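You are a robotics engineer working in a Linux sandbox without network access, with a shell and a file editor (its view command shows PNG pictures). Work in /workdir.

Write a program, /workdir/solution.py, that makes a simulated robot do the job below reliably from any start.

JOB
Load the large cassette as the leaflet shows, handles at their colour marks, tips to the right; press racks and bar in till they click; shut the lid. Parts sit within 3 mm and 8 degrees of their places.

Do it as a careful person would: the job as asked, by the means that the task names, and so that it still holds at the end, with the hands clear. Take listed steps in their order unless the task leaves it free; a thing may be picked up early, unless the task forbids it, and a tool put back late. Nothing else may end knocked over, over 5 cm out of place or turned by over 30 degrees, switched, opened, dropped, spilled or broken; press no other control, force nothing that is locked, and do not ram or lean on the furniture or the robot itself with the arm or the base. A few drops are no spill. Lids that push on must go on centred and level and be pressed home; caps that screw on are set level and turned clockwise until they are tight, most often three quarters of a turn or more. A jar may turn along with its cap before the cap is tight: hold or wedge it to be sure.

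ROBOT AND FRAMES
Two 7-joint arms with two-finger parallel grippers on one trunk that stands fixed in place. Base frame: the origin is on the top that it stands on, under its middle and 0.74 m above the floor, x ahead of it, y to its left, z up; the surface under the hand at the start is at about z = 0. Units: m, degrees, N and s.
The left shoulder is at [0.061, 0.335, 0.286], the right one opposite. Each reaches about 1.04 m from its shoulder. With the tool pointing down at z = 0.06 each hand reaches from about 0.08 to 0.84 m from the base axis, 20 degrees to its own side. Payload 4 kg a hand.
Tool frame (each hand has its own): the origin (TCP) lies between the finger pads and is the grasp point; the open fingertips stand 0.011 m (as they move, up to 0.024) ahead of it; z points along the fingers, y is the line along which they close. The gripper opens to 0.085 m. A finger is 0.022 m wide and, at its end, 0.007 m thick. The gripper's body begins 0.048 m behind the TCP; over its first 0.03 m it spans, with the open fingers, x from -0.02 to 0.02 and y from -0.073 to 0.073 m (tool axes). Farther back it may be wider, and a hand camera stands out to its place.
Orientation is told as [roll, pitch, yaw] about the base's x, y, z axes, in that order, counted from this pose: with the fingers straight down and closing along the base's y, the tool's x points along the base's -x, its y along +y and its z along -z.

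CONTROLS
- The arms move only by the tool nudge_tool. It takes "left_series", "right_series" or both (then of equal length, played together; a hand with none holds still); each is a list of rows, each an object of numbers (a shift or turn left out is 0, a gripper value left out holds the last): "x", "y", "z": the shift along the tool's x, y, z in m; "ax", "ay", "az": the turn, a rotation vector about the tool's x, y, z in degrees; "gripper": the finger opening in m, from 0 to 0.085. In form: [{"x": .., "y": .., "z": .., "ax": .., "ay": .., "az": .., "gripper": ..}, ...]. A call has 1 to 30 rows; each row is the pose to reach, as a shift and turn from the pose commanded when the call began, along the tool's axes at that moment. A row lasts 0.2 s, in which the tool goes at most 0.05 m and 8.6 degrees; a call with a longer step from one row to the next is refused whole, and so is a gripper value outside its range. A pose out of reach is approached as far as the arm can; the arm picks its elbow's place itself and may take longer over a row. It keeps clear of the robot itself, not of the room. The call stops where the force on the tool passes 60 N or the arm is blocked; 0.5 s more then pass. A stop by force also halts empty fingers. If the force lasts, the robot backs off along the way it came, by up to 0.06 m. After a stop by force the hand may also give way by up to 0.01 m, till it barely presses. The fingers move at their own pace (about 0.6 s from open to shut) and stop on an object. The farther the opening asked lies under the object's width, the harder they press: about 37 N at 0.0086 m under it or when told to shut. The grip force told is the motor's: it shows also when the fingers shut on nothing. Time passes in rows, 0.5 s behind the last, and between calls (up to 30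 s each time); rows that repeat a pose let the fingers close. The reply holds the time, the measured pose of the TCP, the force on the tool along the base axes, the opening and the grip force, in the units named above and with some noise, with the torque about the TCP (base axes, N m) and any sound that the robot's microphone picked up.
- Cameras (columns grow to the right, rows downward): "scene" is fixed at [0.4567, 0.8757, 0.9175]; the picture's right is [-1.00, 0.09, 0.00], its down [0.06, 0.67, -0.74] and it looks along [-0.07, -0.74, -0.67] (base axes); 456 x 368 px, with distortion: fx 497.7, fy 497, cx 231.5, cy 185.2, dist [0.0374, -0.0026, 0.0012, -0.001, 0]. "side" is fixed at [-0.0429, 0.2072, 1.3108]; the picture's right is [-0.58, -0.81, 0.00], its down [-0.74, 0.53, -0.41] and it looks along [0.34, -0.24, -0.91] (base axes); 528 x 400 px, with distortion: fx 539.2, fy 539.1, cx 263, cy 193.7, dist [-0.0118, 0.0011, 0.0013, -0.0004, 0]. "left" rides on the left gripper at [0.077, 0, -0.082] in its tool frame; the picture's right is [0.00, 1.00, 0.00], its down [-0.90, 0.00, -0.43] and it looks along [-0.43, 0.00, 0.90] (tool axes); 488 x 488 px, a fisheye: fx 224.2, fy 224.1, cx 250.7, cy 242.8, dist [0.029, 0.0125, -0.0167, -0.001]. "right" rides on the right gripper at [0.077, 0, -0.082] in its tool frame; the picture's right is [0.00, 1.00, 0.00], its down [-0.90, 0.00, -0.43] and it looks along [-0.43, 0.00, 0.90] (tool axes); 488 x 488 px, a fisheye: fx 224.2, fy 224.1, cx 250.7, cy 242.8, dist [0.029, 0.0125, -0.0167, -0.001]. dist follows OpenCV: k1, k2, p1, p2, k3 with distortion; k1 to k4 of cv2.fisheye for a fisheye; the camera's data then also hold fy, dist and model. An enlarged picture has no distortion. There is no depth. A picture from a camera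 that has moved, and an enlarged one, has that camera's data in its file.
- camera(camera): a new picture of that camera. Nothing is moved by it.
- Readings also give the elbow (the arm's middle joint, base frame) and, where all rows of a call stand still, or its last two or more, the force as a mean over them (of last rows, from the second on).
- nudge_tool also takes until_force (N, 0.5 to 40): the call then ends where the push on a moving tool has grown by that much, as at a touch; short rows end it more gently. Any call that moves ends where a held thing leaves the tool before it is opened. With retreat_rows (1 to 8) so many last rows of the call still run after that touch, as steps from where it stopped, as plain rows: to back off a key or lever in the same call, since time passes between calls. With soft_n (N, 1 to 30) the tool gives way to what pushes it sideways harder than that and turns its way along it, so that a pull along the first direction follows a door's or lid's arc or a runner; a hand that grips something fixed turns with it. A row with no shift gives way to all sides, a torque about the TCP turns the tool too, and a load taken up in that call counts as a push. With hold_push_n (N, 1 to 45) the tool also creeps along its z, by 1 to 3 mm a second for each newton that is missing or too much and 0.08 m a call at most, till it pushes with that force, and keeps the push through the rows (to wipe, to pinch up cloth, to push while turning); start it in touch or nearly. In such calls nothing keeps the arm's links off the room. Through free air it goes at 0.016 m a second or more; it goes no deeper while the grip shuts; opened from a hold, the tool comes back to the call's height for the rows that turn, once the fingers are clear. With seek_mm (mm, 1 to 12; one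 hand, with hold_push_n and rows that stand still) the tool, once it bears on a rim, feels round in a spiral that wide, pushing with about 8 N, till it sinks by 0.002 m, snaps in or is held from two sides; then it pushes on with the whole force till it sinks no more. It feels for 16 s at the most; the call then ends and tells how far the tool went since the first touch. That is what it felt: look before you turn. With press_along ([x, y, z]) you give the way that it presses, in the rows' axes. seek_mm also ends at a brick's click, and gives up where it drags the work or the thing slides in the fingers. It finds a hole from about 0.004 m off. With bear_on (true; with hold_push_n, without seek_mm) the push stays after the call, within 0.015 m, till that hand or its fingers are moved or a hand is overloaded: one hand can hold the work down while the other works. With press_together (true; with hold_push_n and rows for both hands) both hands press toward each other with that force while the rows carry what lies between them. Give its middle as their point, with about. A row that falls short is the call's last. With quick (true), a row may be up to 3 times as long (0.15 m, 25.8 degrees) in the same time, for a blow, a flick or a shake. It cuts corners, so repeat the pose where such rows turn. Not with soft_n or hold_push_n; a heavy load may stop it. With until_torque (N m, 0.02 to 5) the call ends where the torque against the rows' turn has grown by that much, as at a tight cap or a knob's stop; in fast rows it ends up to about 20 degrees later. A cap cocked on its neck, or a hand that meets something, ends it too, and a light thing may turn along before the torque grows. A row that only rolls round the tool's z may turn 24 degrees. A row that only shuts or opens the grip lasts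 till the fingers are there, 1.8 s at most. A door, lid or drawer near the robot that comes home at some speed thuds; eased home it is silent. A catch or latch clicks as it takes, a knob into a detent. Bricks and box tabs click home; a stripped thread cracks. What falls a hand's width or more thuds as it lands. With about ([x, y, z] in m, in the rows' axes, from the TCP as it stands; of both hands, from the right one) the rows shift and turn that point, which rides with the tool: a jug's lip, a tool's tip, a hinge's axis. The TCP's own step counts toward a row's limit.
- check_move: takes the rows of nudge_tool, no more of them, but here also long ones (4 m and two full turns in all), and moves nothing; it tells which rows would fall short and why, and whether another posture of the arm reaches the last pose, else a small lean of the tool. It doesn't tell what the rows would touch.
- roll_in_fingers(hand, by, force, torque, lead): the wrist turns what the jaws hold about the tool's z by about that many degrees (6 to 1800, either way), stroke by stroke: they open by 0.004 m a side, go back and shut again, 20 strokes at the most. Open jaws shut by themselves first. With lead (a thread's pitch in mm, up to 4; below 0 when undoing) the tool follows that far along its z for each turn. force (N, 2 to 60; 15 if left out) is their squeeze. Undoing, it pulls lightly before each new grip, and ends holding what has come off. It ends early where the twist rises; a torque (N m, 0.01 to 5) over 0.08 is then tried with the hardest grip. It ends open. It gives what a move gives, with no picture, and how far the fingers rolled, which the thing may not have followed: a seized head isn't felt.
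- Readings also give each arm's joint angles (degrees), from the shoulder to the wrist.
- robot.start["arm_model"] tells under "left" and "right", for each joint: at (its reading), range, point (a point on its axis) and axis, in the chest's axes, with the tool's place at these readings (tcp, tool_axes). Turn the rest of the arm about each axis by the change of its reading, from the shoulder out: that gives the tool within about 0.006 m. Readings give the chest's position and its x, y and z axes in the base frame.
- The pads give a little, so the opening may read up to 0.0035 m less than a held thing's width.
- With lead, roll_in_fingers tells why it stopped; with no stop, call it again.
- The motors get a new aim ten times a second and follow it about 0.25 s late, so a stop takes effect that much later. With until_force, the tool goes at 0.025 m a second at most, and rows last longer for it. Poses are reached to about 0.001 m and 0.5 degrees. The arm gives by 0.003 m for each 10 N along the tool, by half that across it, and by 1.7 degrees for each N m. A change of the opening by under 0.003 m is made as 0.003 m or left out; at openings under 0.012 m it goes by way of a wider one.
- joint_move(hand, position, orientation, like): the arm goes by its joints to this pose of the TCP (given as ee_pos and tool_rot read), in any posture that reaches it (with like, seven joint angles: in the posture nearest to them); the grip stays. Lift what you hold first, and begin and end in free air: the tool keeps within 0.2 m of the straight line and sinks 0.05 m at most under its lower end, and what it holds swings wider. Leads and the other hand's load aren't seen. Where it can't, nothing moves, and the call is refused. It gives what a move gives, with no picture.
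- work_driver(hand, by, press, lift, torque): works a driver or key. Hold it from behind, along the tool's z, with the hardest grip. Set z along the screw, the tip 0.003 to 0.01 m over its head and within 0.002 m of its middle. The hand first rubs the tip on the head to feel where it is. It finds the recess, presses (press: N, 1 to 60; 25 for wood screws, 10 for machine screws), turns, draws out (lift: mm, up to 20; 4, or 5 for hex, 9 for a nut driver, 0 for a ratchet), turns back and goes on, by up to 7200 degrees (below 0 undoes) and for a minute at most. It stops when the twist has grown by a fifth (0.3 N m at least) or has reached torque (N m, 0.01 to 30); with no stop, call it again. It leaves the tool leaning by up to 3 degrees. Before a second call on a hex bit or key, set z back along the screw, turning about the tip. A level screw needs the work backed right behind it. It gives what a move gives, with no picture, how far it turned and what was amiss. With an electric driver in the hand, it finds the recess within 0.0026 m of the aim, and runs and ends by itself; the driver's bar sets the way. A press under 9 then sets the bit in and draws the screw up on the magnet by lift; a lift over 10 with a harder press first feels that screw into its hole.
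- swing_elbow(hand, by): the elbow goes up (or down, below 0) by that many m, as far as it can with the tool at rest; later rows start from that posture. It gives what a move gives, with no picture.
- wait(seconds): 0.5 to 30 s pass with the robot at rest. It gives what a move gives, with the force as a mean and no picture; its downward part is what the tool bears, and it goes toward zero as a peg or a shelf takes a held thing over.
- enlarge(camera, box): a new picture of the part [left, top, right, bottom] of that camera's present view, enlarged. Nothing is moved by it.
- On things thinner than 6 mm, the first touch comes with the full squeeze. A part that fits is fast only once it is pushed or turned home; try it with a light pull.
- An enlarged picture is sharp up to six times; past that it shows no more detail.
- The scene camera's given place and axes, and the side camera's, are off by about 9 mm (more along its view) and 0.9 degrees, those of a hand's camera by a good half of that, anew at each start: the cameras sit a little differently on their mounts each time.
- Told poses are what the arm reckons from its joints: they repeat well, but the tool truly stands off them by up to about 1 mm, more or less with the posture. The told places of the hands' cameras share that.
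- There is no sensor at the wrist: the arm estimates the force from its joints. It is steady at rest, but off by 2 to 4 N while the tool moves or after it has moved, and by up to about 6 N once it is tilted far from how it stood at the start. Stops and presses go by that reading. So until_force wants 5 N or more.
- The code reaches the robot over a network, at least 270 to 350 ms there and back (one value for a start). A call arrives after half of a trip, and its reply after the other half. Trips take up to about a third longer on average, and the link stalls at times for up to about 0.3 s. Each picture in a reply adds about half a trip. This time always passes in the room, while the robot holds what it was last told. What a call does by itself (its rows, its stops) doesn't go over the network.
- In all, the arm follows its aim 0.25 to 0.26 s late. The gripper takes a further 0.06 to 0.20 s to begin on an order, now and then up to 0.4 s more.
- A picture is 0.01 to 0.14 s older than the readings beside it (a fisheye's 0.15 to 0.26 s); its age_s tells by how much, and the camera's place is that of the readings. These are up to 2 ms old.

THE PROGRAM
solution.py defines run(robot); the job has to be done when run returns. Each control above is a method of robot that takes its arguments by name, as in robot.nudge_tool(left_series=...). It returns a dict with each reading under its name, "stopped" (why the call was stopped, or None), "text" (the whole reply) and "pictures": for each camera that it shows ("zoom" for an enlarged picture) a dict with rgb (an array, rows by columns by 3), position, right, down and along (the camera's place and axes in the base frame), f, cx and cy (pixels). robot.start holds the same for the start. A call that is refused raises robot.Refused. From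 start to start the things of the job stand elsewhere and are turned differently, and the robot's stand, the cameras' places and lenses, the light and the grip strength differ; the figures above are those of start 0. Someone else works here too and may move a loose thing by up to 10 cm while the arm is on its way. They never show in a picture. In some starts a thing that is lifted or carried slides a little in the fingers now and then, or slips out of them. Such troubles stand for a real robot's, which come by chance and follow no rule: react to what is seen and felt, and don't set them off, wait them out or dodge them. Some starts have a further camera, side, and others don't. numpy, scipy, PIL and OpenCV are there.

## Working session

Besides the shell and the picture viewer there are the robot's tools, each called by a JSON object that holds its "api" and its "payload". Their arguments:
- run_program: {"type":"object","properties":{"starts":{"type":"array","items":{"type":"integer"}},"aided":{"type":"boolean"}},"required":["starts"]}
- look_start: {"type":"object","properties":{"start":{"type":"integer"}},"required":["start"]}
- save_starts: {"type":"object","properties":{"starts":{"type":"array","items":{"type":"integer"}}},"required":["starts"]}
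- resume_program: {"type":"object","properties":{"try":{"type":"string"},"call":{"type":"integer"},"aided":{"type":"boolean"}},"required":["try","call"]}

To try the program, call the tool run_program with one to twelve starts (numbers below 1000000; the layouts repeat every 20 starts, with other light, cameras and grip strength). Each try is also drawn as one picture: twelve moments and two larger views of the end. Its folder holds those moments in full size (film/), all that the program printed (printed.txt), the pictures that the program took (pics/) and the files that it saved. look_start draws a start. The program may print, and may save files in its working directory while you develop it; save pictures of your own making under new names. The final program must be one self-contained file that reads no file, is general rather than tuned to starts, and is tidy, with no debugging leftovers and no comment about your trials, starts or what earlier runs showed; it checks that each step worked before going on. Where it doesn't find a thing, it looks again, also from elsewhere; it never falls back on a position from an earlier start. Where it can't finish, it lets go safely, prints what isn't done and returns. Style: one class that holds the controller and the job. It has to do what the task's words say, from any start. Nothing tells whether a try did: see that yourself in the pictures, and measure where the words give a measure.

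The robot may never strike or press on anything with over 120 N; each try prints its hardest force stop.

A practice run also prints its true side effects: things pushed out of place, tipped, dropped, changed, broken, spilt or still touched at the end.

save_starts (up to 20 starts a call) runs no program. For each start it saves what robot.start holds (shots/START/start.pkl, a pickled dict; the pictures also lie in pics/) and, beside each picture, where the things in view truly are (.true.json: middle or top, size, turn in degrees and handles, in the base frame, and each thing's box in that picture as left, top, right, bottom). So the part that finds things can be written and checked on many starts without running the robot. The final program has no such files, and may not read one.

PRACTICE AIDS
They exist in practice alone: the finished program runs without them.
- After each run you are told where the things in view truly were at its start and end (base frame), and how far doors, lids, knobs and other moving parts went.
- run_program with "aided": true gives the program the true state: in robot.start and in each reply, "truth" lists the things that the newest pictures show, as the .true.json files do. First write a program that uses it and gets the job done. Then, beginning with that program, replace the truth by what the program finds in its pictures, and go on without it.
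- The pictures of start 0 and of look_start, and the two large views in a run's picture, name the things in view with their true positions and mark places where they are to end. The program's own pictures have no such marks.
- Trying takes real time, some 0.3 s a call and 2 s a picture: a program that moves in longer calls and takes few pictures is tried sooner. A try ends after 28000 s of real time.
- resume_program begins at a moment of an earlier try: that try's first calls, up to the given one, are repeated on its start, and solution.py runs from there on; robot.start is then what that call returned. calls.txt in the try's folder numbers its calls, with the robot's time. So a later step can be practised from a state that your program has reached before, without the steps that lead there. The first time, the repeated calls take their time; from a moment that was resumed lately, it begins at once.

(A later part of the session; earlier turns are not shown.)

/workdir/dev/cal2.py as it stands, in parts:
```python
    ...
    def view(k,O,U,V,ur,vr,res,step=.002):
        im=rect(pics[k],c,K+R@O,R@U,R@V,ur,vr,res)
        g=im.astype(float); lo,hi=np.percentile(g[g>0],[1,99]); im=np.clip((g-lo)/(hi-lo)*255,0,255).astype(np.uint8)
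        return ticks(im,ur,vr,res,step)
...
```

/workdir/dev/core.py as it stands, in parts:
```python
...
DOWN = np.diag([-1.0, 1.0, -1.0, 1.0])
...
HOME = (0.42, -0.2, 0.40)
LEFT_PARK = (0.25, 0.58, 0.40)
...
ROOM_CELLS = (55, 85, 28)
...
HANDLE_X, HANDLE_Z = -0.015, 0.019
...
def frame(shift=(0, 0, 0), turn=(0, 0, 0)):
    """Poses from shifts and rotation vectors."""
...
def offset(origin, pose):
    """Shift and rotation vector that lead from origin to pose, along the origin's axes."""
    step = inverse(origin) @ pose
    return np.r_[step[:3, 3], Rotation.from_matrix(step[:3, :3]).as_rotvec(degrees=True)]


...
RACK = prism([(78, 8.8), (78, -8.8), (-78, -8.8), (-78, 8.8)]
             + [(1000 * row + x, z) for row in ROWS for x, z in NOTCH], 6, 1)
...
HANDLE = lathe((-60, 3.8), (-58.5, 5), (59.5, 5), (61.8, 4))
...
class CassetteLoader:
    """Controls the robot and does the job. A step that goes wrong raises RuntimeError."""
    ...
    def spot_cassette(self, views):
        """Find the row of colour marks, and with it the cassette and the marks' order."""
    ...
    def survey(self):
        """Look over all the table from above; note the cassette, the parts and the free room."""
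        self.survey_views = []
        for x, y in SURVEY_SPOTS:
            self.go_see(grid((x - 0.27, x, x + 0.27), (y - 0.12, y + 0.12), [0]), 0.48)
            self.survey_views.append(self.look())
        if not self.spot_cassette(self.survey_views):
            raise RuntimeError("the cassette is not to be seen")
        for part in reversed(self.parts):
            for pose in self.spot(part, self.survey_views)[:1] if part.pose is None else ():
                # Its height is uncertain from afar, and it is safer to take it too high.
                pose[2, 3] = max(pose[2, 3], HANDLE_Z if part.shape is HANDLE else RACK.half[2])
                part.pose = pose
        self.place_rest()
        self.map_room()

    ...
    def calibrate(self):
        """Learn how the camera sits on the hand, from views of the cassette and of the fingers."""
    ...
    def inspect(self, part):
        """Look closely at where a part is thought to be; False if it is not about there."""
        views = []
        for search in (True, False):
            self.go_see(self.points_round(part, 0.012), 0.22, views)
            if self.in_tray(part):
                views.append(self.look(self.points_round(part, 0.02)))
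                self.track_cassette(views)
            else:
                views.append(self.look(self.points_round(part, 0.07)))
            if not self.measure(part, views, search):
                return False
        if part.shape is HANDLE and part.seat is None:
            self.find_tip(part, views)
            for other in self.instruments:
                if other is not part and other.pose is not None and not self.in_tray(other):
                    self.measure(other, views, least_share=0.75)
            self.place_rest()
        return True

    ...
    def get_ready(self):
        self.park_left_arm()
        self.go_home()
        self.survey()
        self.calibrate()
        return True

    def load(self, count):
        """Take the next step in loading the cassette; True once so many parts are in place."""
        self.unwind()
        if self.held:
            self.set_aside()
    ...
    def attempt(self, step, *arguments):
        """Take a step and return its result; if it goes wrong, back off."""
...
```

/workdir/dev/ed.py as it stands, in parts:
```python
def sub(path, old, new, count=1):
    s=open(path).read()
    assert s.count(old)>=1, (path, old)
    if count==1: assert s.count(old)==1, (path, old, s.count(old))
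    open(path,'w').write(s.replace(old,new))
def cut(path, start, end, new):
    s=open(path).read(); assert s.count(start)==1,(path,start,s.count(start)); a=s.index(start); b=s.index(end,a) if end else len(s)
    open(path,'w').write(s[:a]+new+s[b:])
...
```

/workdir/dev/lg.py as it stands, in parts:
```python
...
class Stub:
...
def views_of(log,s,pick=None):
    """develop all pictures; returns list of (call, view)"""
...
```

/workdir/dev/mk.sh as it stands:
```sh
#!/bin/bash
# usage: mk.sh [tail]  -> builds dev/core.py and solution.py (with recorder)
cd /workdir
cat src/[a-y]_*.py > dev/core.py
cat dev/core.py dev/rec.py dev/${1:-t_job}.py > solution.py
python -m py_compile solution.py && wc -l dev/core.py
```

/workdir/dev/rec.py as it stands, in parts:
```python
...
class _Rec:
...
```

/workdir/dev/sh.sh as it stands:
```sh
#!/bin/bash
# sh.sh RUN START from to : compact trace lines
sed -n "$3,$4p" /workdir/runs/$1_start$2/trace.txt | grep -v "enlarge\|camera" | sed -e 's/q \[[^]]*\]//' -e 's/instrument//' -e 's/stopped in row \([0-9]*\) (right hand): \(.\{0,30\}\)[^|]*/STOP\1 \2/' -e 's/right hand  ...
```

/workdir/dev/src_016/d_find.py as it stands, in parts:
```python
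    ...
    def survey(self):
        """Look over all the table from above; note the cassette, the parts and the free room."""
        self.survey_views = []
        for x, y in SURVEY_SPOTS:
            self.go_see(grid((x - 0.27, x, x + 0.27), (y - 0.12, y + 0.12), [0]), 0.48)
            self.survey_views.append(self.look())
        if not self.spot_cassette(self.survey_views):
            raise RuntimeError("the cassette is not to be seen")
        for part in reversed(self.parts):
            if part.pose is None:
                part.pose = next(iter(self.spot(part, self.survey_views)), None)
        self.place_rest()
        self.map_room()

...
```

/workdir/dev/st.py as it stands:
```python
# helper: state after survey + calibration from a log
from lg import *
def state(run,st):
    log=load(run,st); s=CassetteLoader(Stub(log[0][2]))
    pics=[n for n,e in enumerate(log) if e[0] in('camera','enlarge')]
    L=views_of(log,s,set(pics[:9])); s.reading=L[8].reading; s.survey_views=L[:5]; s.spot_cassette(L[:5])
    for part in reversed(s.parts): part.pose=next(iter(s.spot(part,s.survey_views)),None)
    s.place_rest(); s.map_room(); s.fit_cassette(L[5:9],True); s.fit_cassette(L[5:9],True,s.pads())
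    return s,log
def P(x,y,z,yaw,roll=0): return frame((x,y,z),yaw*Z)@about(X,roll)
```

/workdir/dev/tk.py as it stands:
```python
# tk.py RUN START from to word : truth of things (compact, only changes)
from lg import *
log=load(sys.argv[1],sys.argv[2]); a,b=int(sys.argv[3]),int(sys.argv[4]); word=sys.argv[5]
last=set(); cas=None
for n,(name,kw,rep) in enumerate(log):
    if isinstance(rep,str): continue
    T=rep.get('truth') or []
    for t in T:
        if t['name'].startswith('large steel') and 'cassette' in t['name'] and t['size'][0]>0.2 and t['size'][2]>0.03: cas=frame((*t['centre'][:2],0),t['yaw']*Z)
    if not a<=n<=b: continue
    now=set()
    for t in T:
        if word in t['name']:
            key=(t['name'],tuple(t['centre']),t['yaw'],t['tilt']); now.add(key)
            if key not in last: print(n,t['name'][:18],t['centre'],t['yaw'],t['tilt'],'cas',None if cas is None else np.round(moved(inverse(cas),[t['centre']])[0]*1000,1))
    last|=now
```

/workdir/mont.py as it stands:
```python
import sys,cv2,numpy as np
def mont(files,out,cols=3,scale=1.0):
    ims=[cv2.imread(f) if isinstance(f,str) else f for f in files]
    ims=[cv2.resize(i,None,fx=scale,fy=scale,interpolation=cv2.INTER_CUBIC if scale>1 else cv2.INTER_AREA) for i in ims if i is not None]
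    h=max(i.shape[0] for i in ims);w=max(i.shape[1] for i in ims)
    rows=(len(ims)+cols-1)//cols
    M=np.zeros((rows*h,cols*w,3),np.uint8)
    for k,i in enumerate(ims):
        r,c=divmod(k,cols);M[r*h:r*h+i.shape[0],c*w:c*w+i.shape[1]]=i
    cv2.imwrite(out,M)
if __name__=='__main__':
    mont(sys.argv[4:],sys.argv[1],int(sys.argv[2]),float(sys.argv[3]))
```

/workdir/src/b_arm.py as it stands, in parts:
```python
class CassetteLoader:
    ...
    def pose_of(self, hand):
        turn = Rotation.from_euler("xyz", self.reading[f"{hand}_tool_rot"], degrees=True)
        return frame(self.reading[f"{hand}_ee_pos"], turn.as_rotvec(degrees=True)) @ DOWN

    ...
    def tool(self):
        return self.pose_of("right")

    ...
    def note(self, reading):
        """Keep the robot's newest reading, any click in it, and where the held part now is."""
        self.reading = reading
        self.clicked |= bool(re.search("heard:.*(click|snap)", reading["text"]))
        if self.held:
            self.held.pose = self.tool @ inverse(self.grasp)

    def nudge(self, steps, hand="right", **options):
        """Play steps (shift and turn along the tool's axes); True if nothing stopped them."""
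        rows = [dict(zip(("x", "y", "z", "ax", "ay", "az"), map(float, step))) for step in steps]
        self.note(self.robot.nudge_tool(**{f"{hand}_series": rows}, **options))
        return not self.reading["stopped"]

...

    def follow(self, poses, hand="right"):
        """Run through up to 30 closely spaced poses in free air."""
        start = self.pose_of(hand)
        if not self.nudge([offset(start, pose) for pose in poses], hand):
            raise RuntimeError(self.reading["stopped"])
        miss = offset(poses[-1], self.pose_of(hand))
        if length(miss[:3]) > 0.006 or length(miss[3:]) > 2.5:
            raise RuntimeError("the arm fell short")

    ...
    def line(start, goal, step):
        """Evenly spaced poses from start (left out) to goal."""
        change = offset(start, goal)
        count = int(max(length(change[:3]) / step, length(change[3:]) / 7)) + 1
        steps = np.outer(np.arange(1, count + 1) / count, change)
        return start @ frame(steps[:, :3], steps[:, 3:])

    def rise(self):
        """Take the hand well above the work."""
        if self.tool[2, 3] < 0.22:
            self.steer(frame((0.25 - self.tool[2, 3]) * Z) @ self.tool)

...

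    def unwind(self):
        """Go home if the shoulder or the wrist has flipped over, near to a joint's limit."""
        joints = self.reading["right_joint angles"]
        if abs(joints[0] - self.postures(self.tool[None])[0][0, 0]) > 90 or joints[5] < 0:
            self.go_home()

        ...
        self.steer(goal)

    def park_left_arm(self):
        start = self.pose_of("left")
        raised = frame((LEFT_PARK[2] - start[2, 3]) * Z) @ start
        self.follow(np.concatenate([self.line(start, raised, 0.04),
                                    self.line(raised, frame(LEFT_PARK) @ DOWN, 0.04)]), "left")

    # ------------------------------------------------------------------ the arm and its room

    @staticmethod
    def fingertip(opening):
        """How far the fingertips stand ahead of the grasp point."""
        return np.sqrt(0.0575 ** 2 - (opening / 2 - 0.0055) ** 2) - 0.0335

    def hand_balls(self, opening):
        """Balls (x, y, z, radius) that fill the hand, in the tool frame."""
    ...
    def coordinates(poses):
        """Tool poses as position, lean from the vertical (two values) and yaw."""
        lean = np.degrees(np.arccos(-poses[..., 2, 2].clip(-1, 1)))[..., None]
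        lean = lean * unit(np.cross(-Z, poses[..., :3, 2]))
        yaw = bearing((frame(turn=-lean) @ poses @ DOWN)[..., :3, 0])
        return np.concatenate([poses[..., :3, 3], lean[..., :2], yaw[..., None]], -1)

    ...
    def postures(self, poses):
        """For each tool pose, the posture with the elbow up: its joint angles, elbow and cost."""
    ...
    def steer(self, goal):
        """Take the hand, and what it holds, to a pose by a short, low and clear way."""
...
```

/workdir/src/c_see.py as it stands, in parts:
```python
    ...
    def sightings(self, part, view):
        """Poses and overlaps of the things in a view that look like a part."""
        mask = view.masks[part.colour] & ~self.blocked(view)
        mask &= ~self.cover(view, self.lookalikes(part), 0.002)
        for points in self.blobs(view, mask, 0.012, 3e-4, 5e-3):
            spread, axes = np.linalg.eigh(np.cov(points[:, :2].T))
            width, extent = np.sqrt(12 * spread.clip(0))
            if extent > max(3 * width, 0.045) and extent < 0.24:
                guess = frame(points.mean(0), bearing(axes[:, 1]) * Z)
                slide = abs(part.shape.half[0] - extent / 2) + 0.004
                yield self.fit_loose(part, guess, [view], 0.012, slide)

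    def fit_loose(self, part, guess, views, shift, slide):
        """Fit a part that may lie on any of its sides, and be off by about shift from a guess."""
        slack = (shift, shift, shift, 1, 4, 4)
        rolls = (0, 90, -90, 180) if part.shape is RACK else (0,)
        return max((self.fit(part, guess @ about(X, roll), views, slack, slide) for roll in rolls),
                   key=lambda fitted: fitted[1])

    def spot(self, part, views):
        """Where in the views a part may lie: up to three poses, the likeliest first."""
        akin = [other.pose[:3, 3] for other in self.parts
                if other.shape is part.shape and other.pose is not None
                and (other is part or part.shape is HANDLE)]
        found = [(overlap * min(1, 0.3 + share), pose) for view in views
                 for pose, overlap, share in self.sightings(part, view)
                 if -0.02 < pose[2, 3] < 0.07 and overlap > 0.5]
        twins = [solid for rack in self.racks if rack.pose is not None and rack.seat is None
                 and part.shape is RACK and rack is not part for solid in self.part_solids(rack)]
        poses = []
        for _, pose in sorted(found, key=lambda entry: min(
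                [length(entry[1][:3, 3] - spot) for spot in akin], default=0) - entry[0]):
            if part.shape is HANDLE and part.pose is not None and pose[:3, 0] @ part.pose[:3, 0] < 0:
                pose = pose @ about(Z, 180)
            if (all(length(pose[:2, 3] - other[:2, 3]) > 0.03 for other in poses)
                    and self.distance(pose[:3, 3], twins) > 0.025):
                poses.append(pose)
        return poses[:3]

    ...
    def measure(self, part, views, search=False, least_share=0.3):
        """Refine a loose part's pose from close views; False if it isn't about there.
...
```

```bash
cd /workdir/dev; sed -i "s/key=(t\['name'\],tuple(t\['centre'\]),t\['yaw'\],t\['tilt'\])/t.setdefault('yaw',0); t.setdefault('tilt',0); t.setdefault('centre',t.get('top',[0,0,0])); key=(t['name'],tuple(t['centre']),t['yaw'],t['tilt'])/" tk.py; python tk.py 021 109 0 2000 "large steel cassette" | cut -c1-150 | head -20;  python tk.py 021 114 0 2000 "large steel cassette" | cut -c1-150 | head -20; ./sh.sh 021 109 526 606 170
```

```text
0 large steel casset [0.438, -0.324, 0.018] -166.0 0 cas [ 0. -0. 18.]
93 large steel casset [0.438, -0.322, 0.018] -166.0 0 cas [ 0. -0. 18.]
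94 large steel casset [0.438, -0.322, 0.018] -165.0 0 cas [ 0.  0. 18.]
180 large steel casset [0.438, -0.32, 0.018] -166.0 0 cas [ 0. -0. 18.]
181 large steel casset [0.437, -0.318, 0.018] -166.0 0 cas [ 0.  0. 18.]
404 large steel casset [0.437, -0.317, 0.018] -166.0 0 cas [ 0.  0. 18.]
405 large steel casset [0.437, -0.316, 0.018] -166.0 0 cas [ 0.  0. 18.]
458 large steel casset [0.437, -0.314, 0.018] -167.0 0 cas [ 0.  0. 18.]
0 large steel casset [0.203, -0.046, 0.018] -90.0 0 cas [ 0.  0. 18.]
106 large steel casset [0.202, -0.047, 0.018] -90.0 0 cas [ 0.  0. 18.]
173 large steel casset [0.201, -0.046, 0.018] -90.0 0 cas [ 0.  0. 18.]
392 large steel casset [0.2, -0.046, 0.018] -90.0 0 cas [ 0.  0. 18.]
397 large steel casset [0.198, -0.046, 0.018] -90.0 0 cas [ 0.  0. 18.]
414 large steel casset [0.196, -0.046, 0.018] -90.0 0 cas [ 0.  0. 18.]
#385 swing t=667 [0.4027,-0.5538,0.1405] [-3.7,-4.0,71.2] F [0.5,-1.1,-1.2] g 0.0149  oor
#386 t=670 [0.3734,-0.5676,0.0857] [0.1,-9.9,27.6] F [-0.5,-0.7,0.3] g 0.0149  
#387 swing t=672 [0.3735,-0.5678,0.0861] [0.0,-9.9,27.6] F [-0.3,-1.5,0.1] g 0.0149  oor
#388 t=673 [0.3735,-0.5676,0.086] [0.0,-9.9,27.6] F [-0.2,-1.5,0.1] g 0.0248  
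#391 t=676 [0.3781,-0.5654,0.0567] [0.1,-9.9,27.6] F [0.1,-0.1,1.4] g 0.0248  
#392 t=680 [0.3824,-0.5623,0.0274] [0.0,-9.9,27.6] F [0.0,-0.4,0.6] g 0.0248  
#393 t=682 [0.3828,-0.5624,0.0272] [-0.2,-10.2,27.7] F [-0.1,-0.7,0.3] g 0.014  
#394 t=684 [0.3765,-0.5659,0.0795] [0.2,-9.8,27.6] F [0.0,-0.4,0.2] g 0.014  
   check_grasp  -> . in tool P(0.0004 -0.0000 -0.0228 y180.0 p10.0 r0.1) ov=0.93/1.00
>> insert []
#397 t=692 [0.2256,-0.5249,0.1892] [-6.5,-4.9,69.8] F [0.1,-0.4,0.0] g 0.014  
#398 t=695 [0.247,-0.4366,0.19] [0.4,6.1,158.8] F [-0.4,-0.4,0.6] g 0.014  
#399 t=699 [0.2671,-0.3541,0.1899] [6.3,-5.0,-118.1] F [0.5,-1.1,0.2] g 0.014  
#400 t=702 [0.4365,-0.3144,0.1117] [0.2,-10.2,-76.5] F [-0.2,-0.3,-0.6] g 0.014  
   check_grasp  -> . in tool P(0.0009 -0.0002 -0.0230 y179.9 p9.9 r0.1) ov=0.93/1.00
   fit_cassette  -> 0.9592 P(0.4373 -0.3178 0.0000 y-166.3 p0.0 r0.0) 
#403 t=706 [0.4357,-0.3126,0.0716] [0.1,-10.2,-76.0] F [-0.1,-1.8,-1.4] g 0.014  
#404 t=710 [0.436,-0.3123,0.0602] [-0.1,-9.9,-76.3] F [0.6,-3.2,-0.2] g 0.014  
#405 t=711 [0.4359,-0.312,0.053] [0.1,-9.8,-76.1] F [0.2,-6.6,3.5] g 0.014  
#406 t=712 [0.4359,-0.3119,0.053] [0.2,-9.8,-76.1] F [-0.7,-6.3,7.5] g 0.014  
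#407 t=713 [0.436,-0.3119,0.0529] [0.2,-9.9,-76.1] F [-1.8,-6.5,12.2] g 0.014  
#408 t=714 [0.436,-0.3119,0.0529] [0.3,-10.0,-76.1] F [-1.6,-7.7,16.3] g 0.014  
#409 t=716 [0.4361,-0.3119,0.0528] [0.2,-10.0,-76.2] F [-3.9,-6.9,21.5] g 0.014  
#410 t=717 [0.4359,-0.3113,0.0509] [0.4,-10.0,-76.2] F [-3.3,-7.2,21.9] g 0.014  
#411 t=718 [0.4359,-0.3111,0.0493] [0.3,-9.9,-76.1] F [-4.7,-5.3,23.7] g 0.014  
#412 t=719 [0.4359,-0.3111,0.0492] [0.3,-9.9,-76.1] F [-5.9,-5.5,29.5] g 0.014  
#413 t=720 [0.4359,-0.3111,0.0491] [0.3,-9.9,-76.1] F [-6.1,-6.1,32.2] g 0.014  
#414 t=721 [0.4359,-0.3111,0.0491] [0.3,-9.8,-76.1] F [-7.3,-6.3,36.6] g 0.014  
#415 t=722 [0.436,-0.3111,0.0491] [0.3,-9.8,-76.1] F [-8.3,-6.5,41.4] g 0.014  
#416 t=723 [0.436,-0.3111,0.049] [0.3,-9.8,-76.1] F [-9.1,-6.4,46.1] g 0.014  
#417 t=724 [0.436,-0.3111,0.049] [0.3,-9.8,-76.1] F [-10.2,-6.7,51.0] g 0.014  
#418 t=725 [0.436,-0.3111,0.0492] [0.2,-9.7,-76.1] F [-1.1,-5.1,8.6] g 0.014  
#419 t=727 [0.4358,-0.3113,0.0492] [0.2,-9.7,-76.1] F [0.6,-0.1,0.8] g 0.0192  
#420 t=729 [0.4352,-0.3065,0.0659] [0.2,-9.7,-76.1] F [0.6,0.0,1.0] g 0.0192  
#421 t=731 [0.4335,-0.3012,0.0953] [0.2,-9.7,-76.1] F [0.1,0.1,-0.3] g 0.0192  
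>> review []
>> find_cassette []
#422 t=732 [0.4811,-0.3947,0.1873] [0.1,0.2,-90.1] F [-0.3,-0.3,0.4] g 0.0192  
#425 t=736 [0.3929,-0.3498,0.2536] [0.2,0.0,-90.0] F [-0.4,-0.4,0.7] g 0.0192  
   fit_cassette  -> 0.9496 P(0.4364 -0.3151 0.0000 y-166.2 p0.0 r0.0) 
   measure black  P(0.4362 -0.2504 0.0190 y-166.9 p0.0 r0.0) -> True  ov=0.80/0.74
   seat_error black  P(0.4362 -0.2504 0.0190 y-166.9 p0.0 r0.0) -> -0.0001 [[-0.1,-0.3,0.0,-0.0,-0.0,-0.7]] 
   measure purple  P(0.4410 -0.2756 0.0190 y-166.4 p-0.0 r-0.0) -> True  ov=0.89/0.74
   seat_error purple  P(0.4410 -0.2756 0.0190 y-166.4 p-0.0 r-0.0) -> 0.0011 [[1.1,0.2,0.0,0.0,0.0,-0.2]] 
   measure green  P(0.4482 -0.2995 0.0190 y-166.3 p0.0 r-0.0) -> True  ov=0.91/0.74
   seat_error green  P(0.4482 -0.2995 0.0190 y-166.3 p0.0 r-0.0) -> -0.0001 [[-0.1,0.2,0.0,-0.0,-0.0,-0.1]] 
   measure red  P(0.4546 -0.3238 0.0190 y-166.3 p-0.0 r0.0) -> True  ov=0.91/0.74
   seat_error red  P(0.4546 -0.3238 0.0190 y-166.3 p-0.0 r0.0) -> -0.0006 [[-0.6,0.3,0.0,0.0,0.0,-0.0]] 
   measure yellow  P(0.4602 -0.3481 0.0190 y-166.3 p-0.0 r0.0) -> True  ov=0.90/0.74
   seat_error yellow  P(0.4602 -0.3481 0.0190 y-166.3 p-0.0 r0.0) -> -0.0003 [[-0.3,0.2,-0.0,0.0,0.0,-0.1]] 
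   measure blue  P(0.4651 -0.3726 0.0190 y-166.3 p-0.0 r0.0) -> True  ov=0.91/0.74
   seat_error blue  P(0.4651 -0.3726 0.0190 y-166.3 p-0.0 r0.0) -> 0.0008 [[0.8,0.2,0.0,0.0,0.0,-0.0]] 
>> advance [holding bar P(0.4366 -0.3158 0.0266 y103.9 p0.2 r-0.1)]
>> find [holding bar P(0.4366 -0.3158 0.0266 y103.9 p0.2 r-0.1)]
#428 t=741 [0.3979,-0.382,0.1637] [0.0,0.1,-120.1] F [-0.4,0.2,0.3] g 0.0192  
   fit_cassette  -> 0.9933 P(0.4367 -0.3153 0.0000 y-166.3 p0.0 r0.0) 
   measure holding bar P(0.4364 -0.3140 0.0294 y103.7 p0.0 r0.0) -> True  ov=0.91/1.00
#431 t=744 [0.4877,-0.379,0.1657] [-0.3,-0.4,-119.9] F [-1.5,-1.1,0.4] g 0.0192  
   fit_cassette  -> 0.9610 P(0.4367 -0.3153 0.0000 y-166.3 p0.0 r0.0) 
   measure holding bar P(0.4363 -0.3138 0.0294 y103.8 p0.0 r0.0) -> True  ov=0.93/1.00
   seat_error holding bar P(0.4363 -0.3138 0.0294 y103.8 p0.0 r0.0) -> 0.0016 [[1.6,0.1,0.0,0.0,-0.0,0.1]] 
>> press_on [~]
#434 t=748 [0.4873,-0.3792,0.1658] [-0.3,-0.3,-119.9] F [-1.7,-1.3,0.5] g 0.0  
#435 t=750 [0.4361,-0.314,0.0885] [0.0,0.0,-166.2] F [-0.6,-0.5,0.2] g 0.0  
#436 t=754 [0.4363,-0.3139,0.0592] [-0.1,0.0,-166.0] F [-0.3,-0.7,1.2] g 0.0  STOP12 the force on the tool changed 
#437 t=755 [0.4365,-0.3139,0.0592] [0.0,0.0,-166.0] F [-1.0,-1.1,5.0] g 0.0  
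#438 t=756 [0.4366,-0.314,0.0591] [0.0,0.0,-166.1] F [-2.2,-1.2,9.8] g 0.0  
#439 t=757 [0.4367,-0.314,0.059] [0.0,0.0,-166.0] F [-3.4,-1.1,14.5] g 0.0  
#440 t=758 [0.4367,-0.3141,0.059] [0.0,0.0,-166.0] F [-4.6,-1.2,19.2] g 0.0  
#441 t=759 [0.4368,-0.3141,0.0589] [0.0,0.1,-166.0] F [-5.6,-1.3,23.8] g 0.0  
#442 t=760 [0.4361,-0.3143,0.0581] [0.0,0.1,-166.0] F [-7.9,-1.3,26.0] g 0.0  heard: snap
#443 t=761 [0.4362,-0.3143,0.0581] [0.0,-0.1,-166.1] F [-2.4,-2.2,5.9] g 0.0  
#444 t=762 [0.4363,-0.3137,0.0967] [0.0,0.1,-166.1] F [-0.1,-0.8,-0.6] g 0.0  
>> shut_lid []
```

```bash
cd /workdir/dev; cp -r ../src src_021; cat ed.py; cat > e.py <<'EOF'
from ed import *
cut(B, '    def rise(self):', '    def unwind(self):', '''    def upright(self, hand, height):
        """The pose at a height above a hand, with the fingers pointing straight down."""
        x, y, _, _, _, yaw = self.coordinates(self.pose_of(hand))
        return frame((x, y, height), yaw * Z) @ DOWN

    def rise(self):
        """Take the hand well above the work."""
        if self.tool[2, 3] < 0.2:
            self.steer(self.upright("right", 0.25))

    def park(self, hand, spot):
        """Raise a hand as far as its posture allows, then go by the joints into an easy one."""
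        start = self.pose_of(hand)
        self.nudge([offset(start, pose)
                    for pose in self.line(start, self.upright(hand, spot[2]), 0.04)], hand)
        # The left arm's joints count like those of its mirror image.
        joints = self.postures(frame([(spot[0], -abs(spot[1]), spot[2])], 180 * Z) @ DOWN)[0][0]
        self.note(self.robot.joint_move(hand=hand, position=list(spot), orientation=[0, 0, 180],
                                        like=joints.tolist()))

    def go_home(self):
        self.rise()
        self.park("right", HOME)

''')
cut(B, '    def park_left_arm(self):', '    # ------------------------------------------------------------------ the arm and its room', '')
sub(B, '''    def follow(self, poses, hand="right"):
        """Run through up to 30 closely spaced poses in free air."""
        start = self.pose_of(hand)
        if not self.nudge([offset(start, pose) for pose in poses], hand):
            raise RuntimeError(self.reading["stopped"])
        miss = offset(poses[-1], self.pose_of(hand))
''', '''    def follow(self, poses):
        """Run through up to 30 closely spaced poses in free air."""
        if not self.nudge([offset(self.tool, pose) for pose in poses]):
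            raise RuntimeError(self.reading["stopped"])
        miss = offset(poses[-1], self.tool)
''')
sub(G, 'self.park_left_arm()', 'self.park("left", LEFT_PARK)')
sub(D, '''            for pose in self.spot(part, self.survey_views)[:1] if part.pose is None else ():
                # Its height is uncertain from afar, and it is safer to take it too high.
                pose[2, 3] = max(pose[2, 3], HANDLE_Z if part.shape is HANDLE else RACK.half[2])
                part.pose = pose
''', '''            if part.pose is None:
                part.pose = next(iter(self.spot(part, self.survey_views)), None)
''')
sub(D, 'self.measure(other, views, least_share=0.75)', 'self.measure(other, views, search=True, least_share=0.75)')
sub(C, '''        found = [(overlap * min(1, 0.3 + share), pose) for view in views
                 for pose, overlap, share in self.sightings(part, view)
                 if -0.02 < pose[2, 3] < 0.07 and overlap > 0.5]
''', '''        found = [sighting for view in views for sighting in self.sightings(part, view)]
''')
sub(C, '''        """Poses and overlaps of the things in a view that look like a part."""''',
 '''        """Scores and poses of the things in a view that look like a part."""''')
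sub(C, '''                yield self.fit_loose(part, guess, [view], 0.012, slide)
''', '''                pose, overlap, share = self.fit_loose(part, guess, [view], 0.012, slide)
                if -0.02 < pose[2, 3] < 0.07 and overlap > 0.5:
                    # One view tells its distance poorly, and it is safer to take it too high.
                    lift = (HANDLE_Z if part.shape is HANDLE else RACK.half[2]) - pose[2, 3]
                    sight = view.told[:3, 3] - pose[:3, 3]
                    yield (overlap * min(1, 0.3 + share),
                           frame(max(lift, 0) * sight / sight[2]) @ pose)
''')
EOF
python e.py && ./mk.sh; cat rec.py; cat lg.py; ls
```

```text
def sub(path, old, new, count=1):
    s=open(path).read()
    assert s.count(old)>=1, (path, old)
    if count==1: assert s.count(old)==1, (path, old, s.count(old))
    open(path,'w').write(s.replace(old,new))
def cut(path, start, end, new):
    s=open(path).read(); assert s.count(start)==1,(path,start,s.count(start)); a=s.index(start); b=s.index(end,a) if end else len(s)
    open(path,'w').write(s[:a]+new+s[b:])
B,C,D,E_,F,G,A=['/workdir/src/'+n for n in('b_arm.py','c_see.py','d_find.py','e_plan.py','f_do.py','g_job.py','a_head.py')]
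1665 dev/core.py


import pickle as _pk, time as _time, traceback as _tb
_tf = open('trace.txt', 'w')
_print = print
def _tr(*a): _print(*a, file=_tf, flush=True)
class _Rec:
    def __init__(s, robot):
        s._r = robot; s.start = robot.start; s.Refused = robot.Refused; s.n = 0
        s._f = open('log.pkl', 'wb'); _pk.dump(('start', {}, robot.start), s._f); s._f.flush()
    def __getattr__(s, name):
        def call(**kw):
            s.n += 1
            try:
                rep = getattr(s._r, name)(**kw)
            except s.Refused as e:
                _tr('#%d REFUSED %s %s' % (s.n, name, e)); _pk.dump((name, kw, str(e)), s._f); s._f.flush(); raise
            _pk.dump((name, kw, rep), s._f); s._f.flush()
            if name == 'wait': pass
            elif 'right_ee_pos' in rep:
                extra = [l for l in rep['text'].split('\n') if not l.startswith(('left_', 'right_', 'chest', 'time_s', 'left joints', 'right joints', 'stops so far'))]
                _tr('#%d %s t=%.0f' % (s.n, name[:5], rep['time_s']), list(rep['right_ee_pos']), list(rep['right_tool_rot']), 'F', list(rep['right_ft_force']), 'g', rep['right_grip_width'], 'q', [round(v) for v in rep['right_joint angles']], ' | '.join(extra))
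            else:
                _tr('#%d %s' % (s.n, name), kw.get('box', ''))
            return rep
        return call
import pickle,glob,sys,time
from core import *
np.set_printoptions(precision=4,suppress=True,linewidth=200)
sys.path.insert(0,'/workdir')
from mont import mont
def load(run,start):
    f=open(sorted(glob.glob(f'/workdir/runs/{run}_start{start}/log.pkl'))[-1],'rb'); out=[]
    while True:
        try: out.append(pickle.load(f))
        except EOFError: return out
class Stub:
    def __init__(s,start): s.start=start
def views_of(log,s,pick=None):
    """develop all pictures; returns list of (call, view)"""
    out=[]
    for n,(name,kw,rep) in enumerate(log):
        if isinstance(rep,str): continue
        if 'right_ee_pos' in rep: s.reading=rep
        if name in('camera','enlarge') and (pick is None or n in pick):
            v=s.develop(list(rep['pictures'].values())[0]); v.truth=rep.get('truth'); v.n=n; v.reading=s.reading; out.append(v)
    return out
def truths(log):
    T={}
    for name,kw,rep in log:
        for x in (rep.get('truth') or []) if not isinstance(rep,str) else []: T[(x['name'],tuple(x['centre']))]=x
    return list(T.values())
def bgr(v): return (v.rgb[:,:,::-1].clip(0,1.4)*180).astype(np.uint8)
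COL=dict(red=(0,0,255),orange=(0,140,255),yellow=(0,255,255),green=(0,200,0),teal=(200,200,0),blue=(255,50,0),purple=(255,0,200),black=(0,0,0))
def labels(v):
    im=np.full(v.rgb.shape,160,np.uint8); im[v.table]=(225,255,225)
    for k,m in v.masks.items(): im[m]=COL[k]
    im[v.blind]=im[v.blind]//2+np.array([60,30,60],np.uint8)
    return im
bf.sh
cal0.py
cal1.py
cal2.py
cal_0.pkl
cal_1.pkl
col.py
core.py
core_020.py
ds.py
ds_015_3.pkl
ds_015_4.pkl
ds_015_5.pkl
ds_015_6.pkl
ds_015_7.pkl
ds_015_9.pkl
dv.py
e.py
e1.py
e2.py
e3.py
ed.py
ev.sh
ex_base.py
fin.py
fs.sh
geo.py
lat.npy
leaf.py
lg.py
meas.py
mk.sh
mv.py
pe.py
pk.py
pv.py
rec.py
sh.sh
src_010
src_015
src_016
src_019
src_020
src_021
st.py
t.py
t0.py
t1.py
t10.py
t11.py
t12.py
t13.py
t14.py
t15.py
t16.py
t17.py
t18.py
t19.py
t2.py
t20.py
t21.py
t22.py
t23.py
t24.py
t25.py
t26.py
t27.py
t28.py
t29.py
t3.py
t30.py
t31.py
t32.py
t33.py
t34.py
t35.py
t36.py
t4.py
t5.py
t6.py
t7.py
t8.py
t9.py
t_elbow.py
t_final.py
t_job.py
t_survey.py
tk.py
tr.sh
x0.npy
x1.npy
x2.npy
```

```bash
cd /workdir/dev; cp src_021/../core.py /tmp/core_new.py; cat src_021/[a-y]_*.py > core_021.py; cat > t37.py <<'EOF'
import sys, importlib
from lg import *
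import core_021
def surv(mod,log):
    s=mod.CassetteLoader(Stub(log[0][2]))
    pics=[n for n,e in enumerate(log) if e[0] in('camera','enlarge')]
    L=views_of(log,s,set(pics[:5])); s.survey_views=L[:5]; s.spot_cassette(L[:5])
    for part in reversed(s.parts): part.pose=next(iter(s.spot(part,s.survey_views)),None)
    return s,L
import core
for run,st in [('021',x) for x in (38,76,65,102,107,109,113,114)]:
    log=load(run,st); out=[]
    for mod in (core_021,core):
        s,L=surv(mod,log)
        T=[t for v in L for t in v.truth]
        errs=[]
        for p in s.instruments:
            t=[t for t in T if p.colour in t['name'] and 'centre' in t and max(t['size'])>0.1]
            if not t or p.pose is None: errs.append(None); continue
            errs.append(round(float((np.array(t[0]['centre'])-p.pose[:3,3])[:2]@p.pose[:2,1])*1000))
        out.append(errs)
    print(st,*out)
EOF
python t37.py
```

```text
38 [-9, -14, -11, -14, -9, -9] [-11, -10, -11, -10, -12, -11]
76 [-1, -4, -1, -1, 1, -1] [0, 0, -1, 1, 0, 0]
65 [6, 6, 9, 5, 11, 7] [5, 5, 6, 5, 7, 5]
102 [-3, -5, -1, -4, 0, -1] [0, 0, 0, 0, 0, -1]
107 [-4, -1, -8, -4, -2, -3] [-1, 0, -1, 0, -2, -1]
109 [-1, -1, 0, 2, 3, 0] [1, 1, 0, 2, 1, 1]
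113 [2, 1, 3, 0, 4, 4] [2, 2, 1, 2, 2, 1]
114 [-3, -7, -2, -3, -1, -2] [-1, -2, -2, -2, -1, -2]
```

```bash
cd /workdir/dev; cat > e.py <<'EOF'
from ed import *
sub(D, '''            raise RuntimeError("the cassette is not to be seen")
        for part in reversed(self.parts):
''', '''            raise RuntimeError("the cassette is not to be seen")
        self.take_stock()

    def take_stock(self):
        """From the survey's views: the parts whose places are unknown, and the free room."""
        for part in reversed(self.parts):
''')
sub(D, '"""Look over all the table from above; note the cassette, the parts and the free room."""', '"""Look over all the table from above, and note what lies where."""')
sub(G, '''        self.calibrate()
        return True
''', '''        self.calibrate()
        # With the camera calibrated, the survey's views tell the parts' places better.
        for part in self.parts:
            part.pose = None
        self.take_stock()
        return True
''')
EOF
python e.py && ./mk.sh
cat > t37.py <<'EOF'
from st import *
for run,st in [('021',x) for x in (38,76,65,102,107,109,113,114)]:
    s,log=state(run,st)
    for p in s.parts: p.pose=None
    t0=time.time(); s.take_stock(); t0=time.time()-t0
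    T=[t for v in s.survey_views for t in v.truth]
    errs=[]
    for p in s.instruments:
        t=[t for t in T if p.colour in t['name'] and 'centre' in t and max(t['size'])>0.1]
        if not t or p.pose is None: errs.append(None); continue
        errs.append(round(float((np.array(t[0]['centre'])-p.pose[:3,3])[:2]@p.pose[:2,1])*1000))
    print(st,errs,[p.pose is not None for p in s.racks+[s.bar]],round(t0,1))
EOF
python t37.py
cat > t_park.py <<'EOF'


def run(robot):
    s = CassetteLoader(_Rec(robot))
    r = robot.start
    print(r['left_ee_pos'], r['left_tool_rot'], r['left_joint angles'])
    s.park("left", LEFT_PARK)
    s.go_home()
    r = s.reading
    print(r['left_ee_pos'], r['left_elbow'], r['left_joint angles'], r['right_joint angles'], r['time_s'])
EOF
./mk.sh t_park
```

```text
1673 dev/core.py
38 [0, 0, -1, 0, -1, 0] [True, True, True] 4.5
76 [0, 0, 0, 1, 1, 0] [True, True, True] 4.3
65 [0, 0, 0, 0, 1, 0] [True, True, True] 3.9
102 [-1, 0, 0, 0, 0, 0] [True, True, True] 4.9
107 [-1, 0, 1, -1, -1, -1] [True, True, True] 5.2
109 [-1, -1, -1, -1, -1, -1] [True, True, True] 3.9
113 [0, 0, 0, 0, -1, 0] [True, True, True] 4.1
114 [-1, -1, -2, -1, 0, -1] [True, True, True] 4.4
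1673 dev/core.py
```

{"api": "run_program", "payload": {"starts": [109,38,0,121], "aided": true}}

```text
start 109: the program ran to its end; ended at 16 s after 4 calls; force stops 0; side effects: none; picture: runs/022_start109/film.png
truly, at the start (base frame, m): large steel cassette middle [0.438, -0.324, 0.018], turned -166.0 degrees; blue mirror middle [0.347, -0.047, 0.019], turned -106.0 degrees; yellow probe middle [0.41, -0.061, 0.019], turned -106.0 degrees; red scaler middle [0.256, -0.016, 0.019], turned -106.0 degrees; green plugger middle [0.379, -0.052, 0.019], turned -106.0 degrees; purple burnisher middle [0.287, -0.025, 0.019], turned -106.0 degrees; black spatula middle [0.317, -0.038, 0.019], turned -106.0 degrees; notched rack middle [0.184, -0.384, 0.006], turned -151.0 degrees; notched rack middle [0.155, -0.563, 0.006], turned -165.0 degrees; orange holding bar middle [0.386, -0.561, 0.005], turned 118.0 degrees; large cassette lid middle [0.469, -0.447, 0.125], turned to 112.0 degrees (shut 0.0, open 112.0); leaflet middle [0.598, 0.031, 0.133], turned -92.0 degrees; mouth prop middle [0.35, -0.85, 0.129], turned 110.0 degrees; ultraviolet cabinet door middle [0.433, -0.924, 0.237], turned to 0.0 degrees (shut 0.0, open 110.0); instrument rest middle [0.336, -0.025, 0.01], turned -106.0 degrees; ultraviolet cabinet middle [0.55, -0.95, 0.235], turned -90.0 degrees
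truly, at the end (base frame, m): large steel cassette middle [0.438, -0.324, 0.018], turned -166.0 degrees; blue mirror middle [0.347, -0.047, 0.019], turned -106.0 degrees; yellow probe middle [0.41, -0.061, 0.019], turned -106.0 degrees; red scaler middle [0.256, -0.016, 0.019], turned -106.0 degrees; green plugger middle [0.379, -0.052, 0.019], turned -106.0 degrees; purple burnisher middle [0.287, -0.025, 0.019], turned -106.0 degrees; black spatula middle [0.317, -0.038, 0.019], turned -106.0 degrees; notched rack middle [0.184, -0.384, 0.006], turned -151.0 degrees; notched rack middle [0.155, -0.563, 0.006], turned -165.0 degrees; orange holding bar middle [0.386, -0.561, 0.005], turned 118.0 degrees; large cassette lid middle [0.469, -0.447, 0.125], turned to 112.0 degrees (shut 0.0, open 112.0); green trap lid middle [0.29, 0.35, 0.107], turned -90.0 degrees; clogged strainer middle [0.26, 0.515, 0.04], turned -90.0 degrees; leaflet middle [0.598, 0.031, 0.133], turned -92.0 degrees; instrument rest middle [0.336, -0.025, 0.01], turned -106.0 degrees; suction trap middle [0.29, 0.35, 0.049], turned -90.0 degrees
truly, parts that move: large cassette lid turns from 0 (shut) to 112 (open) degrees: 112 at the start, 112 to 112 on the way, 112 at the end; ultraviolet cabinet door turns from 0 (shut) to 110 (open) degrees: 0 at the start, 0 to 0 on the way, 0 at the end
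[0.5406, -0.0555, 0.3027] [0.0, 0.0, 0.0] [39.8, 46.2, 3.8, 37.4, -2.7, 96.5, 142.5]
[0.2501, 0.5802, 0.3999] [0.0549, 0.333, 0.707] [-47.6, -0.3, 5.4, 89.7, 0.0, 90.4, 52.9] [19.7, 9.3, 0.1, 79.1, -0.1, 91.5, -19.6] 15.6

start 38: the program ran to its end; ended at 18 s after 4 calls; force stops 0; side effects: none; picture: runs/022_start38/film.png
truly, at the start (base frame, m): large steel cassette middle [0.383, -0.12, 0.018], turned -84.0 degrees; blue mirror middle [0.356, 0.142, 0.019], turned -55.0 degrees; yellow probe middle [0.406, 0.183, 0.019], turned -55.0 degrees; red scaler middle [0.275, 0.091, 0.019], turned -55.0 degrees; green plugger middle [0.38, 0.164, 0.019], turned -55.0 degrees; purple burnisher middle [0.301, 0.109, 0.019], turned -55.0 degrees; black spatula middle [0.329, 0.125, 0.019], turned -55.0 degrees; notched rack middle [0.354, -0.262, 0.009], turned -89.0 degrees; notched rack middle [0.155, -0.04, 0.006], turned 4.0 degrees; orange holding bar middle [0.312, -0.341, 0.005], turned -71.0 degrees; large cassette lid middle [0.51, -0.107, 0.125], turned to 112.0 degrees (shut 0.0, open 112.0); instrument rest middle [0.332, 0.148, 0.01], turned -55.0 degrees; leaflet middle [0.644, 0.122, 0.133], turned -97.0 degrees; red waste tray middle [0.28, 0.36, 0.014], turned -90.0 degrees; green trap lid middle [0.29, 0.55, 0.107], turned -90.0 degrees
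truly, at the end (base frame, m): large steel cassette middle [0.383, -0.12, 0.018], turned -84.0 degrees; blue mirror middle [0.356, 0.142, 0.019], turned -55.0 degrees; yellow probe middle [0.406, 0.183, 0.019], turned -55.0 degrees; red scaler middle [0.275, 0.091, 0.019], turned -55.0 degrees; green plugger middle [0.38, 0.164, 0.019], turned -55.0 degrees; purple burnisher middle [0.301, 0.109, 0.019], turned -55.0 degrees; black spatula middle [0.329, 0.125, 0.019], turned -55.0 degrees; notched rack middle [0.354, -0.262, 0.009], turned -89.0 degrees; notched rack middle [0.155, -0.04, 0.006], turned 4.0 degrees; orange holding bar middle [0.312, -0.341, 0.005], turned -71.0 degrees; green trap lid middle [0.29, 0.55, 0.107], turned -90.0 degrees; large cassette lid middle [0.51, -0.107, 0.125], turned to 112.0 degrees (shut 0.0, open 112.0); suction trap middle [0.29, 0.55, 0.049], turned -90.0 degrees; clogged strainer middle [0.26, 0.715, 0.04], turned -90.0 degrees
truly, parts that move: large cassette lid turns from 0 (shut) to 112 (open) degrees: 112 at the start, 112 to 112 on the way, 112 at the end
[0.4126, 0.2021, 0.289] [-0.1, 0.0, -0.1] [-12.8, 14.5, -40.9, 97.1, 9.8, 72.0, 149.9]
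[0.2503, 0.5798, 0.3998] [0.0561, 0.3341, 0.7071] [-48.7, 0.0, 4.4, 89.5, -0.1, 90.7, 53.3] [16.6, 9.6, -3.7, 78.8, 0.4, 91.7, -20.3] 18.0

start 0: the program ran to its end; ended at 17 s after 4 calls; force stops 0; side effects: none; picture: runs/022_start0/film.png
truly, at the start (base frame, m): large steel cassette middle [0.323, -0.176, 0.018], turned 4.0 degrees; blue mirror middle [0.37, 0.057, 0.019], turned -66.0 degrees; yellow probe middle [0.427, 0.087, 0.019], turned -66.0 degrees; red scaler middle [0.28, 0.022, 0.019], turned -66.0 degrees; green plugger middle [0.397, 0.074, 0.019], turned -66.0 degrees; purple burnisher middle [0.309, 0.035, 0.019], turned -66.0 degrees; black spatula middle [0.34, 0.045, 0.019], turned -66.0 degrees; notched rack middle [0.3, -0.308, 0.009], turned -90.0 degrees; notched rack middle [0.408, -0.374, 0.006], turned -90.0 degrees; orange holding bar middle [0.285, -0.437, 0.005], turned -87.0 degrees; leaflet middle [0.622, 0.156, 0.133], turned -79.0 degrees; large cassette lid middle [0.314, -0.049, 0.125], turned to 112.0 degrees (shut 0.0, open 112.0); instrument rest middle [0.347, 0.067, 0.01], turned -66.0 degrees; mouth prop middle [0.35, -0.7, 0.129], turned 110.0 degrees; red waste tray middle [0.28, 0.31, 0.014], turned -90.0 degrees; ultraviolet cabinet door middle [0.433, -0.774, 0.237], turned to 0.0 degrees (shut 0.0, open 110.0)
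truly, at the end (base frame, m): large steel cassette middle [0.323, -0.176, 0.018], turned 4.0 degrees; blue mirror middle [0.37, 0.057, 0.019], turned -66.0 degrees; yellow probe middle [0.427, 0.087, 0.019], turned -66.0 degrees; red scaler middle [0.28, 0.022, 0.019], turned -66.0 degrees; green plugger middle [0.397, 0.074, 0.019], turned -66.0 degrees; purple burnisher middle [0.309, 0.035, 0.019], turned -66.0 degrees; black spatula middle [0.34, 0.045, 0.019], turned -66.0 degrees; notched rack middle [0.3, -0.308, 0.009], turned -90.0 degrees; notched rack middle [0.408, -0.374, 0.006], turned -90.0 degrees; orange holding bar middle [0.285, -0.437, 0.005], turned -87.0 degrees; green trap lid middle [0.29, 0.5, 0.107], turned -90.0 degrees; large cassette lid middle [0.314, -0.049, 0.125], turned to 112.0 degrees (shut 0.0, open 112.0); clogged strainer middle [0.26, 0.665, 0.04], turned -90.0 degrees; suction trap middle [0.29, 0.5, 0.049], turned -90.0 degrees
truly, parts that move: large cassette lid turns from 0 (shut) to 112 (open) degrees: 112 at the start, 112 to 112 on the way, 112 at the end; ultraviolet cabinet door turns from 0 (shut) to 110 (open) degrees: 0 at the start, 0 to 0 on the way, 0 at the end
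[0.5356, 0.0908, 0.2792] [0.0, 0.0, 0.0] [10.3, 35.5, -31.5, 67.1, 17.8, 82.0, 140.7]
[0.2502, 0.5797, 0.4002] [0.055, 0.333, 0.7069] [-44.7, -0.4, 8.0, 89.8, 0.3, 90.5, 53.0] [21.4, 9.4, 2.3, 79.0, -0.4, 91.7, -19.1] 16.8

start 121: the program ran to its end; ended at 18 s after 4 calls; force stops 0; side effects: none; picture: runs/022_start121/film.png
truly, at the start (base frame, m): large steel cassette middle [0.42, -0.157, 0.018], turned -90.0 degrees; blue mirror middle [0.254, 0.104, 0.019], turned -110.0 degrees; yellow probe middle [0.315, 0.086, 0.019], turned -110.0 degrees; red scaler middle [0.165, 0.141, 0.019], turned -110.0 degrees; green plugger middle [0.285, 0.097, 0.019], turned -110.0 degrees; purple burnisher middle [0.195, 0.13, 0.019], turned -110.0 degrees; black spatula middle [0.224, 0.116, 0.019], turned -110.0 degrees; notched rack middle [0.147, -0.297, 0.006], turned -179.0 degrees; notched rack middle [0.181, -0.106, 0.006], turned 154.0 degrees; orange holding bar middle [0.371, -0.361, 0.005], turned -147.0 degrees; large cassette lid middle [0.547, -0.158, 0.125], turned to 112.0 degrees (shut 0.0, open 112.0); leaflet middle [0.554, 0.175, 0.133], turned -87.0 degrees; red waste tray middle [0.28, 0.36, 0.014], turned -90.0 degrees; instrument rest middle [0.244, 0.127, 0.01], turned -110.0 degrees; green trap lid middle [0.29, 0.55, 0.107], turned -90.0 degrees
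truly, at the end (base frame, m): large steel cassette middle [0.42, -0.157, 0.018], turned -90.0 degrees; blue mirror middle [0.254, 0.104, 0.019], turned -110.0 degrees; yellow probe middle [0.315, 0.086, 0.019], turned -110.0 degrees; red scaler middle [0.165, 0.141, 0.019], turned -110.0 degrees; green plugger middle [0.285, 0.097, 0.019], turned -110.0 degrees; purple burnisher middle [0.195, 0.13, 0.019], turned -110.0 degrees; black spatula middle [0.224, 0.116, 0.019], turned -110.0 degrees; notched rack middle [0.147, -0.297, 0.006], turned -179.0 degrees; notched rack middle [0.181, -0.106, 0.006], turned 154.0 degrees; orange holding bar middle [0.371, -0.361, 0.005], turned -147.0 degrees; green trap lid middle [0.29, 0.55, 0.107], turned -90.0 degrees; large cassette lid middle [0.547, -0.158, 0.125], turned to 112.0 degrees (shut 0.0, open 112.0); suction trap middle [0.29, 0.55, 0.049], turned -90.0 degrees; clogged strainer middle [0.26, 0.715, 0.04], turned -90.0 degrees
truly, parts that move: large cassette lid turns from 0 (shut) to 112 (open) degrees: 112 at the start, 112 to 112 on the way, 112 at the end
[0.4948, 0.2246, 0.3158] [0.0, 0.0, 0.1] [-25.3, 33.7, -68.5, 80.0, 31.2, 86.8, 138.7]
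[0.2502, 0.5801, 0.4] [0.0551, 0.3329, 0.7069] [-59.4, 0.1, -6.6, 89.3, 0.2, 90.5, 52.9] [18.5, 9.3, -1.5, 79.2, 0.4, 91.4, -19.9] 17.9
```

```bash
cd /workdir/dev; grep -n "^25[4-7]\b" ../runs/021_start38/calls.txt | cut -c1-100; head -3 ../runs/021_start38/calls.txt | cut -c1-150; cat > t_res.py <<'EOF'


def run(robot):
    r = _Rec(robot)
    st = dict(r.wait(seconds=0.5)); st['pictures'] = r.camera(camera='right')['pictures']; r.start = st
    s = CassetteLoader(r)
    s.cassette = frame((0.3825, -0.1194, 0), -84.5 * Z)
    s.room = np.full(ROOM_CELLS, 0.3)
    for _ in range(3):
        if s.attempt(lambda: s.unwind() or True): break
    print(s.reading['right_ee_pos'], s.reading['right_joint angles'])
EOF
./mk.sh t_res
```

```text
254:254 450.3 s nudge_tool
255:255 451.9 s nudge_tool
256:256 453.2 s nudge_tool
257:257 455.9 s nudge_tool
1 6.5 s nudge_tool
2 8.1 s nudge_tool
3 17.2 s joint_move
1673 dev/core.py
```

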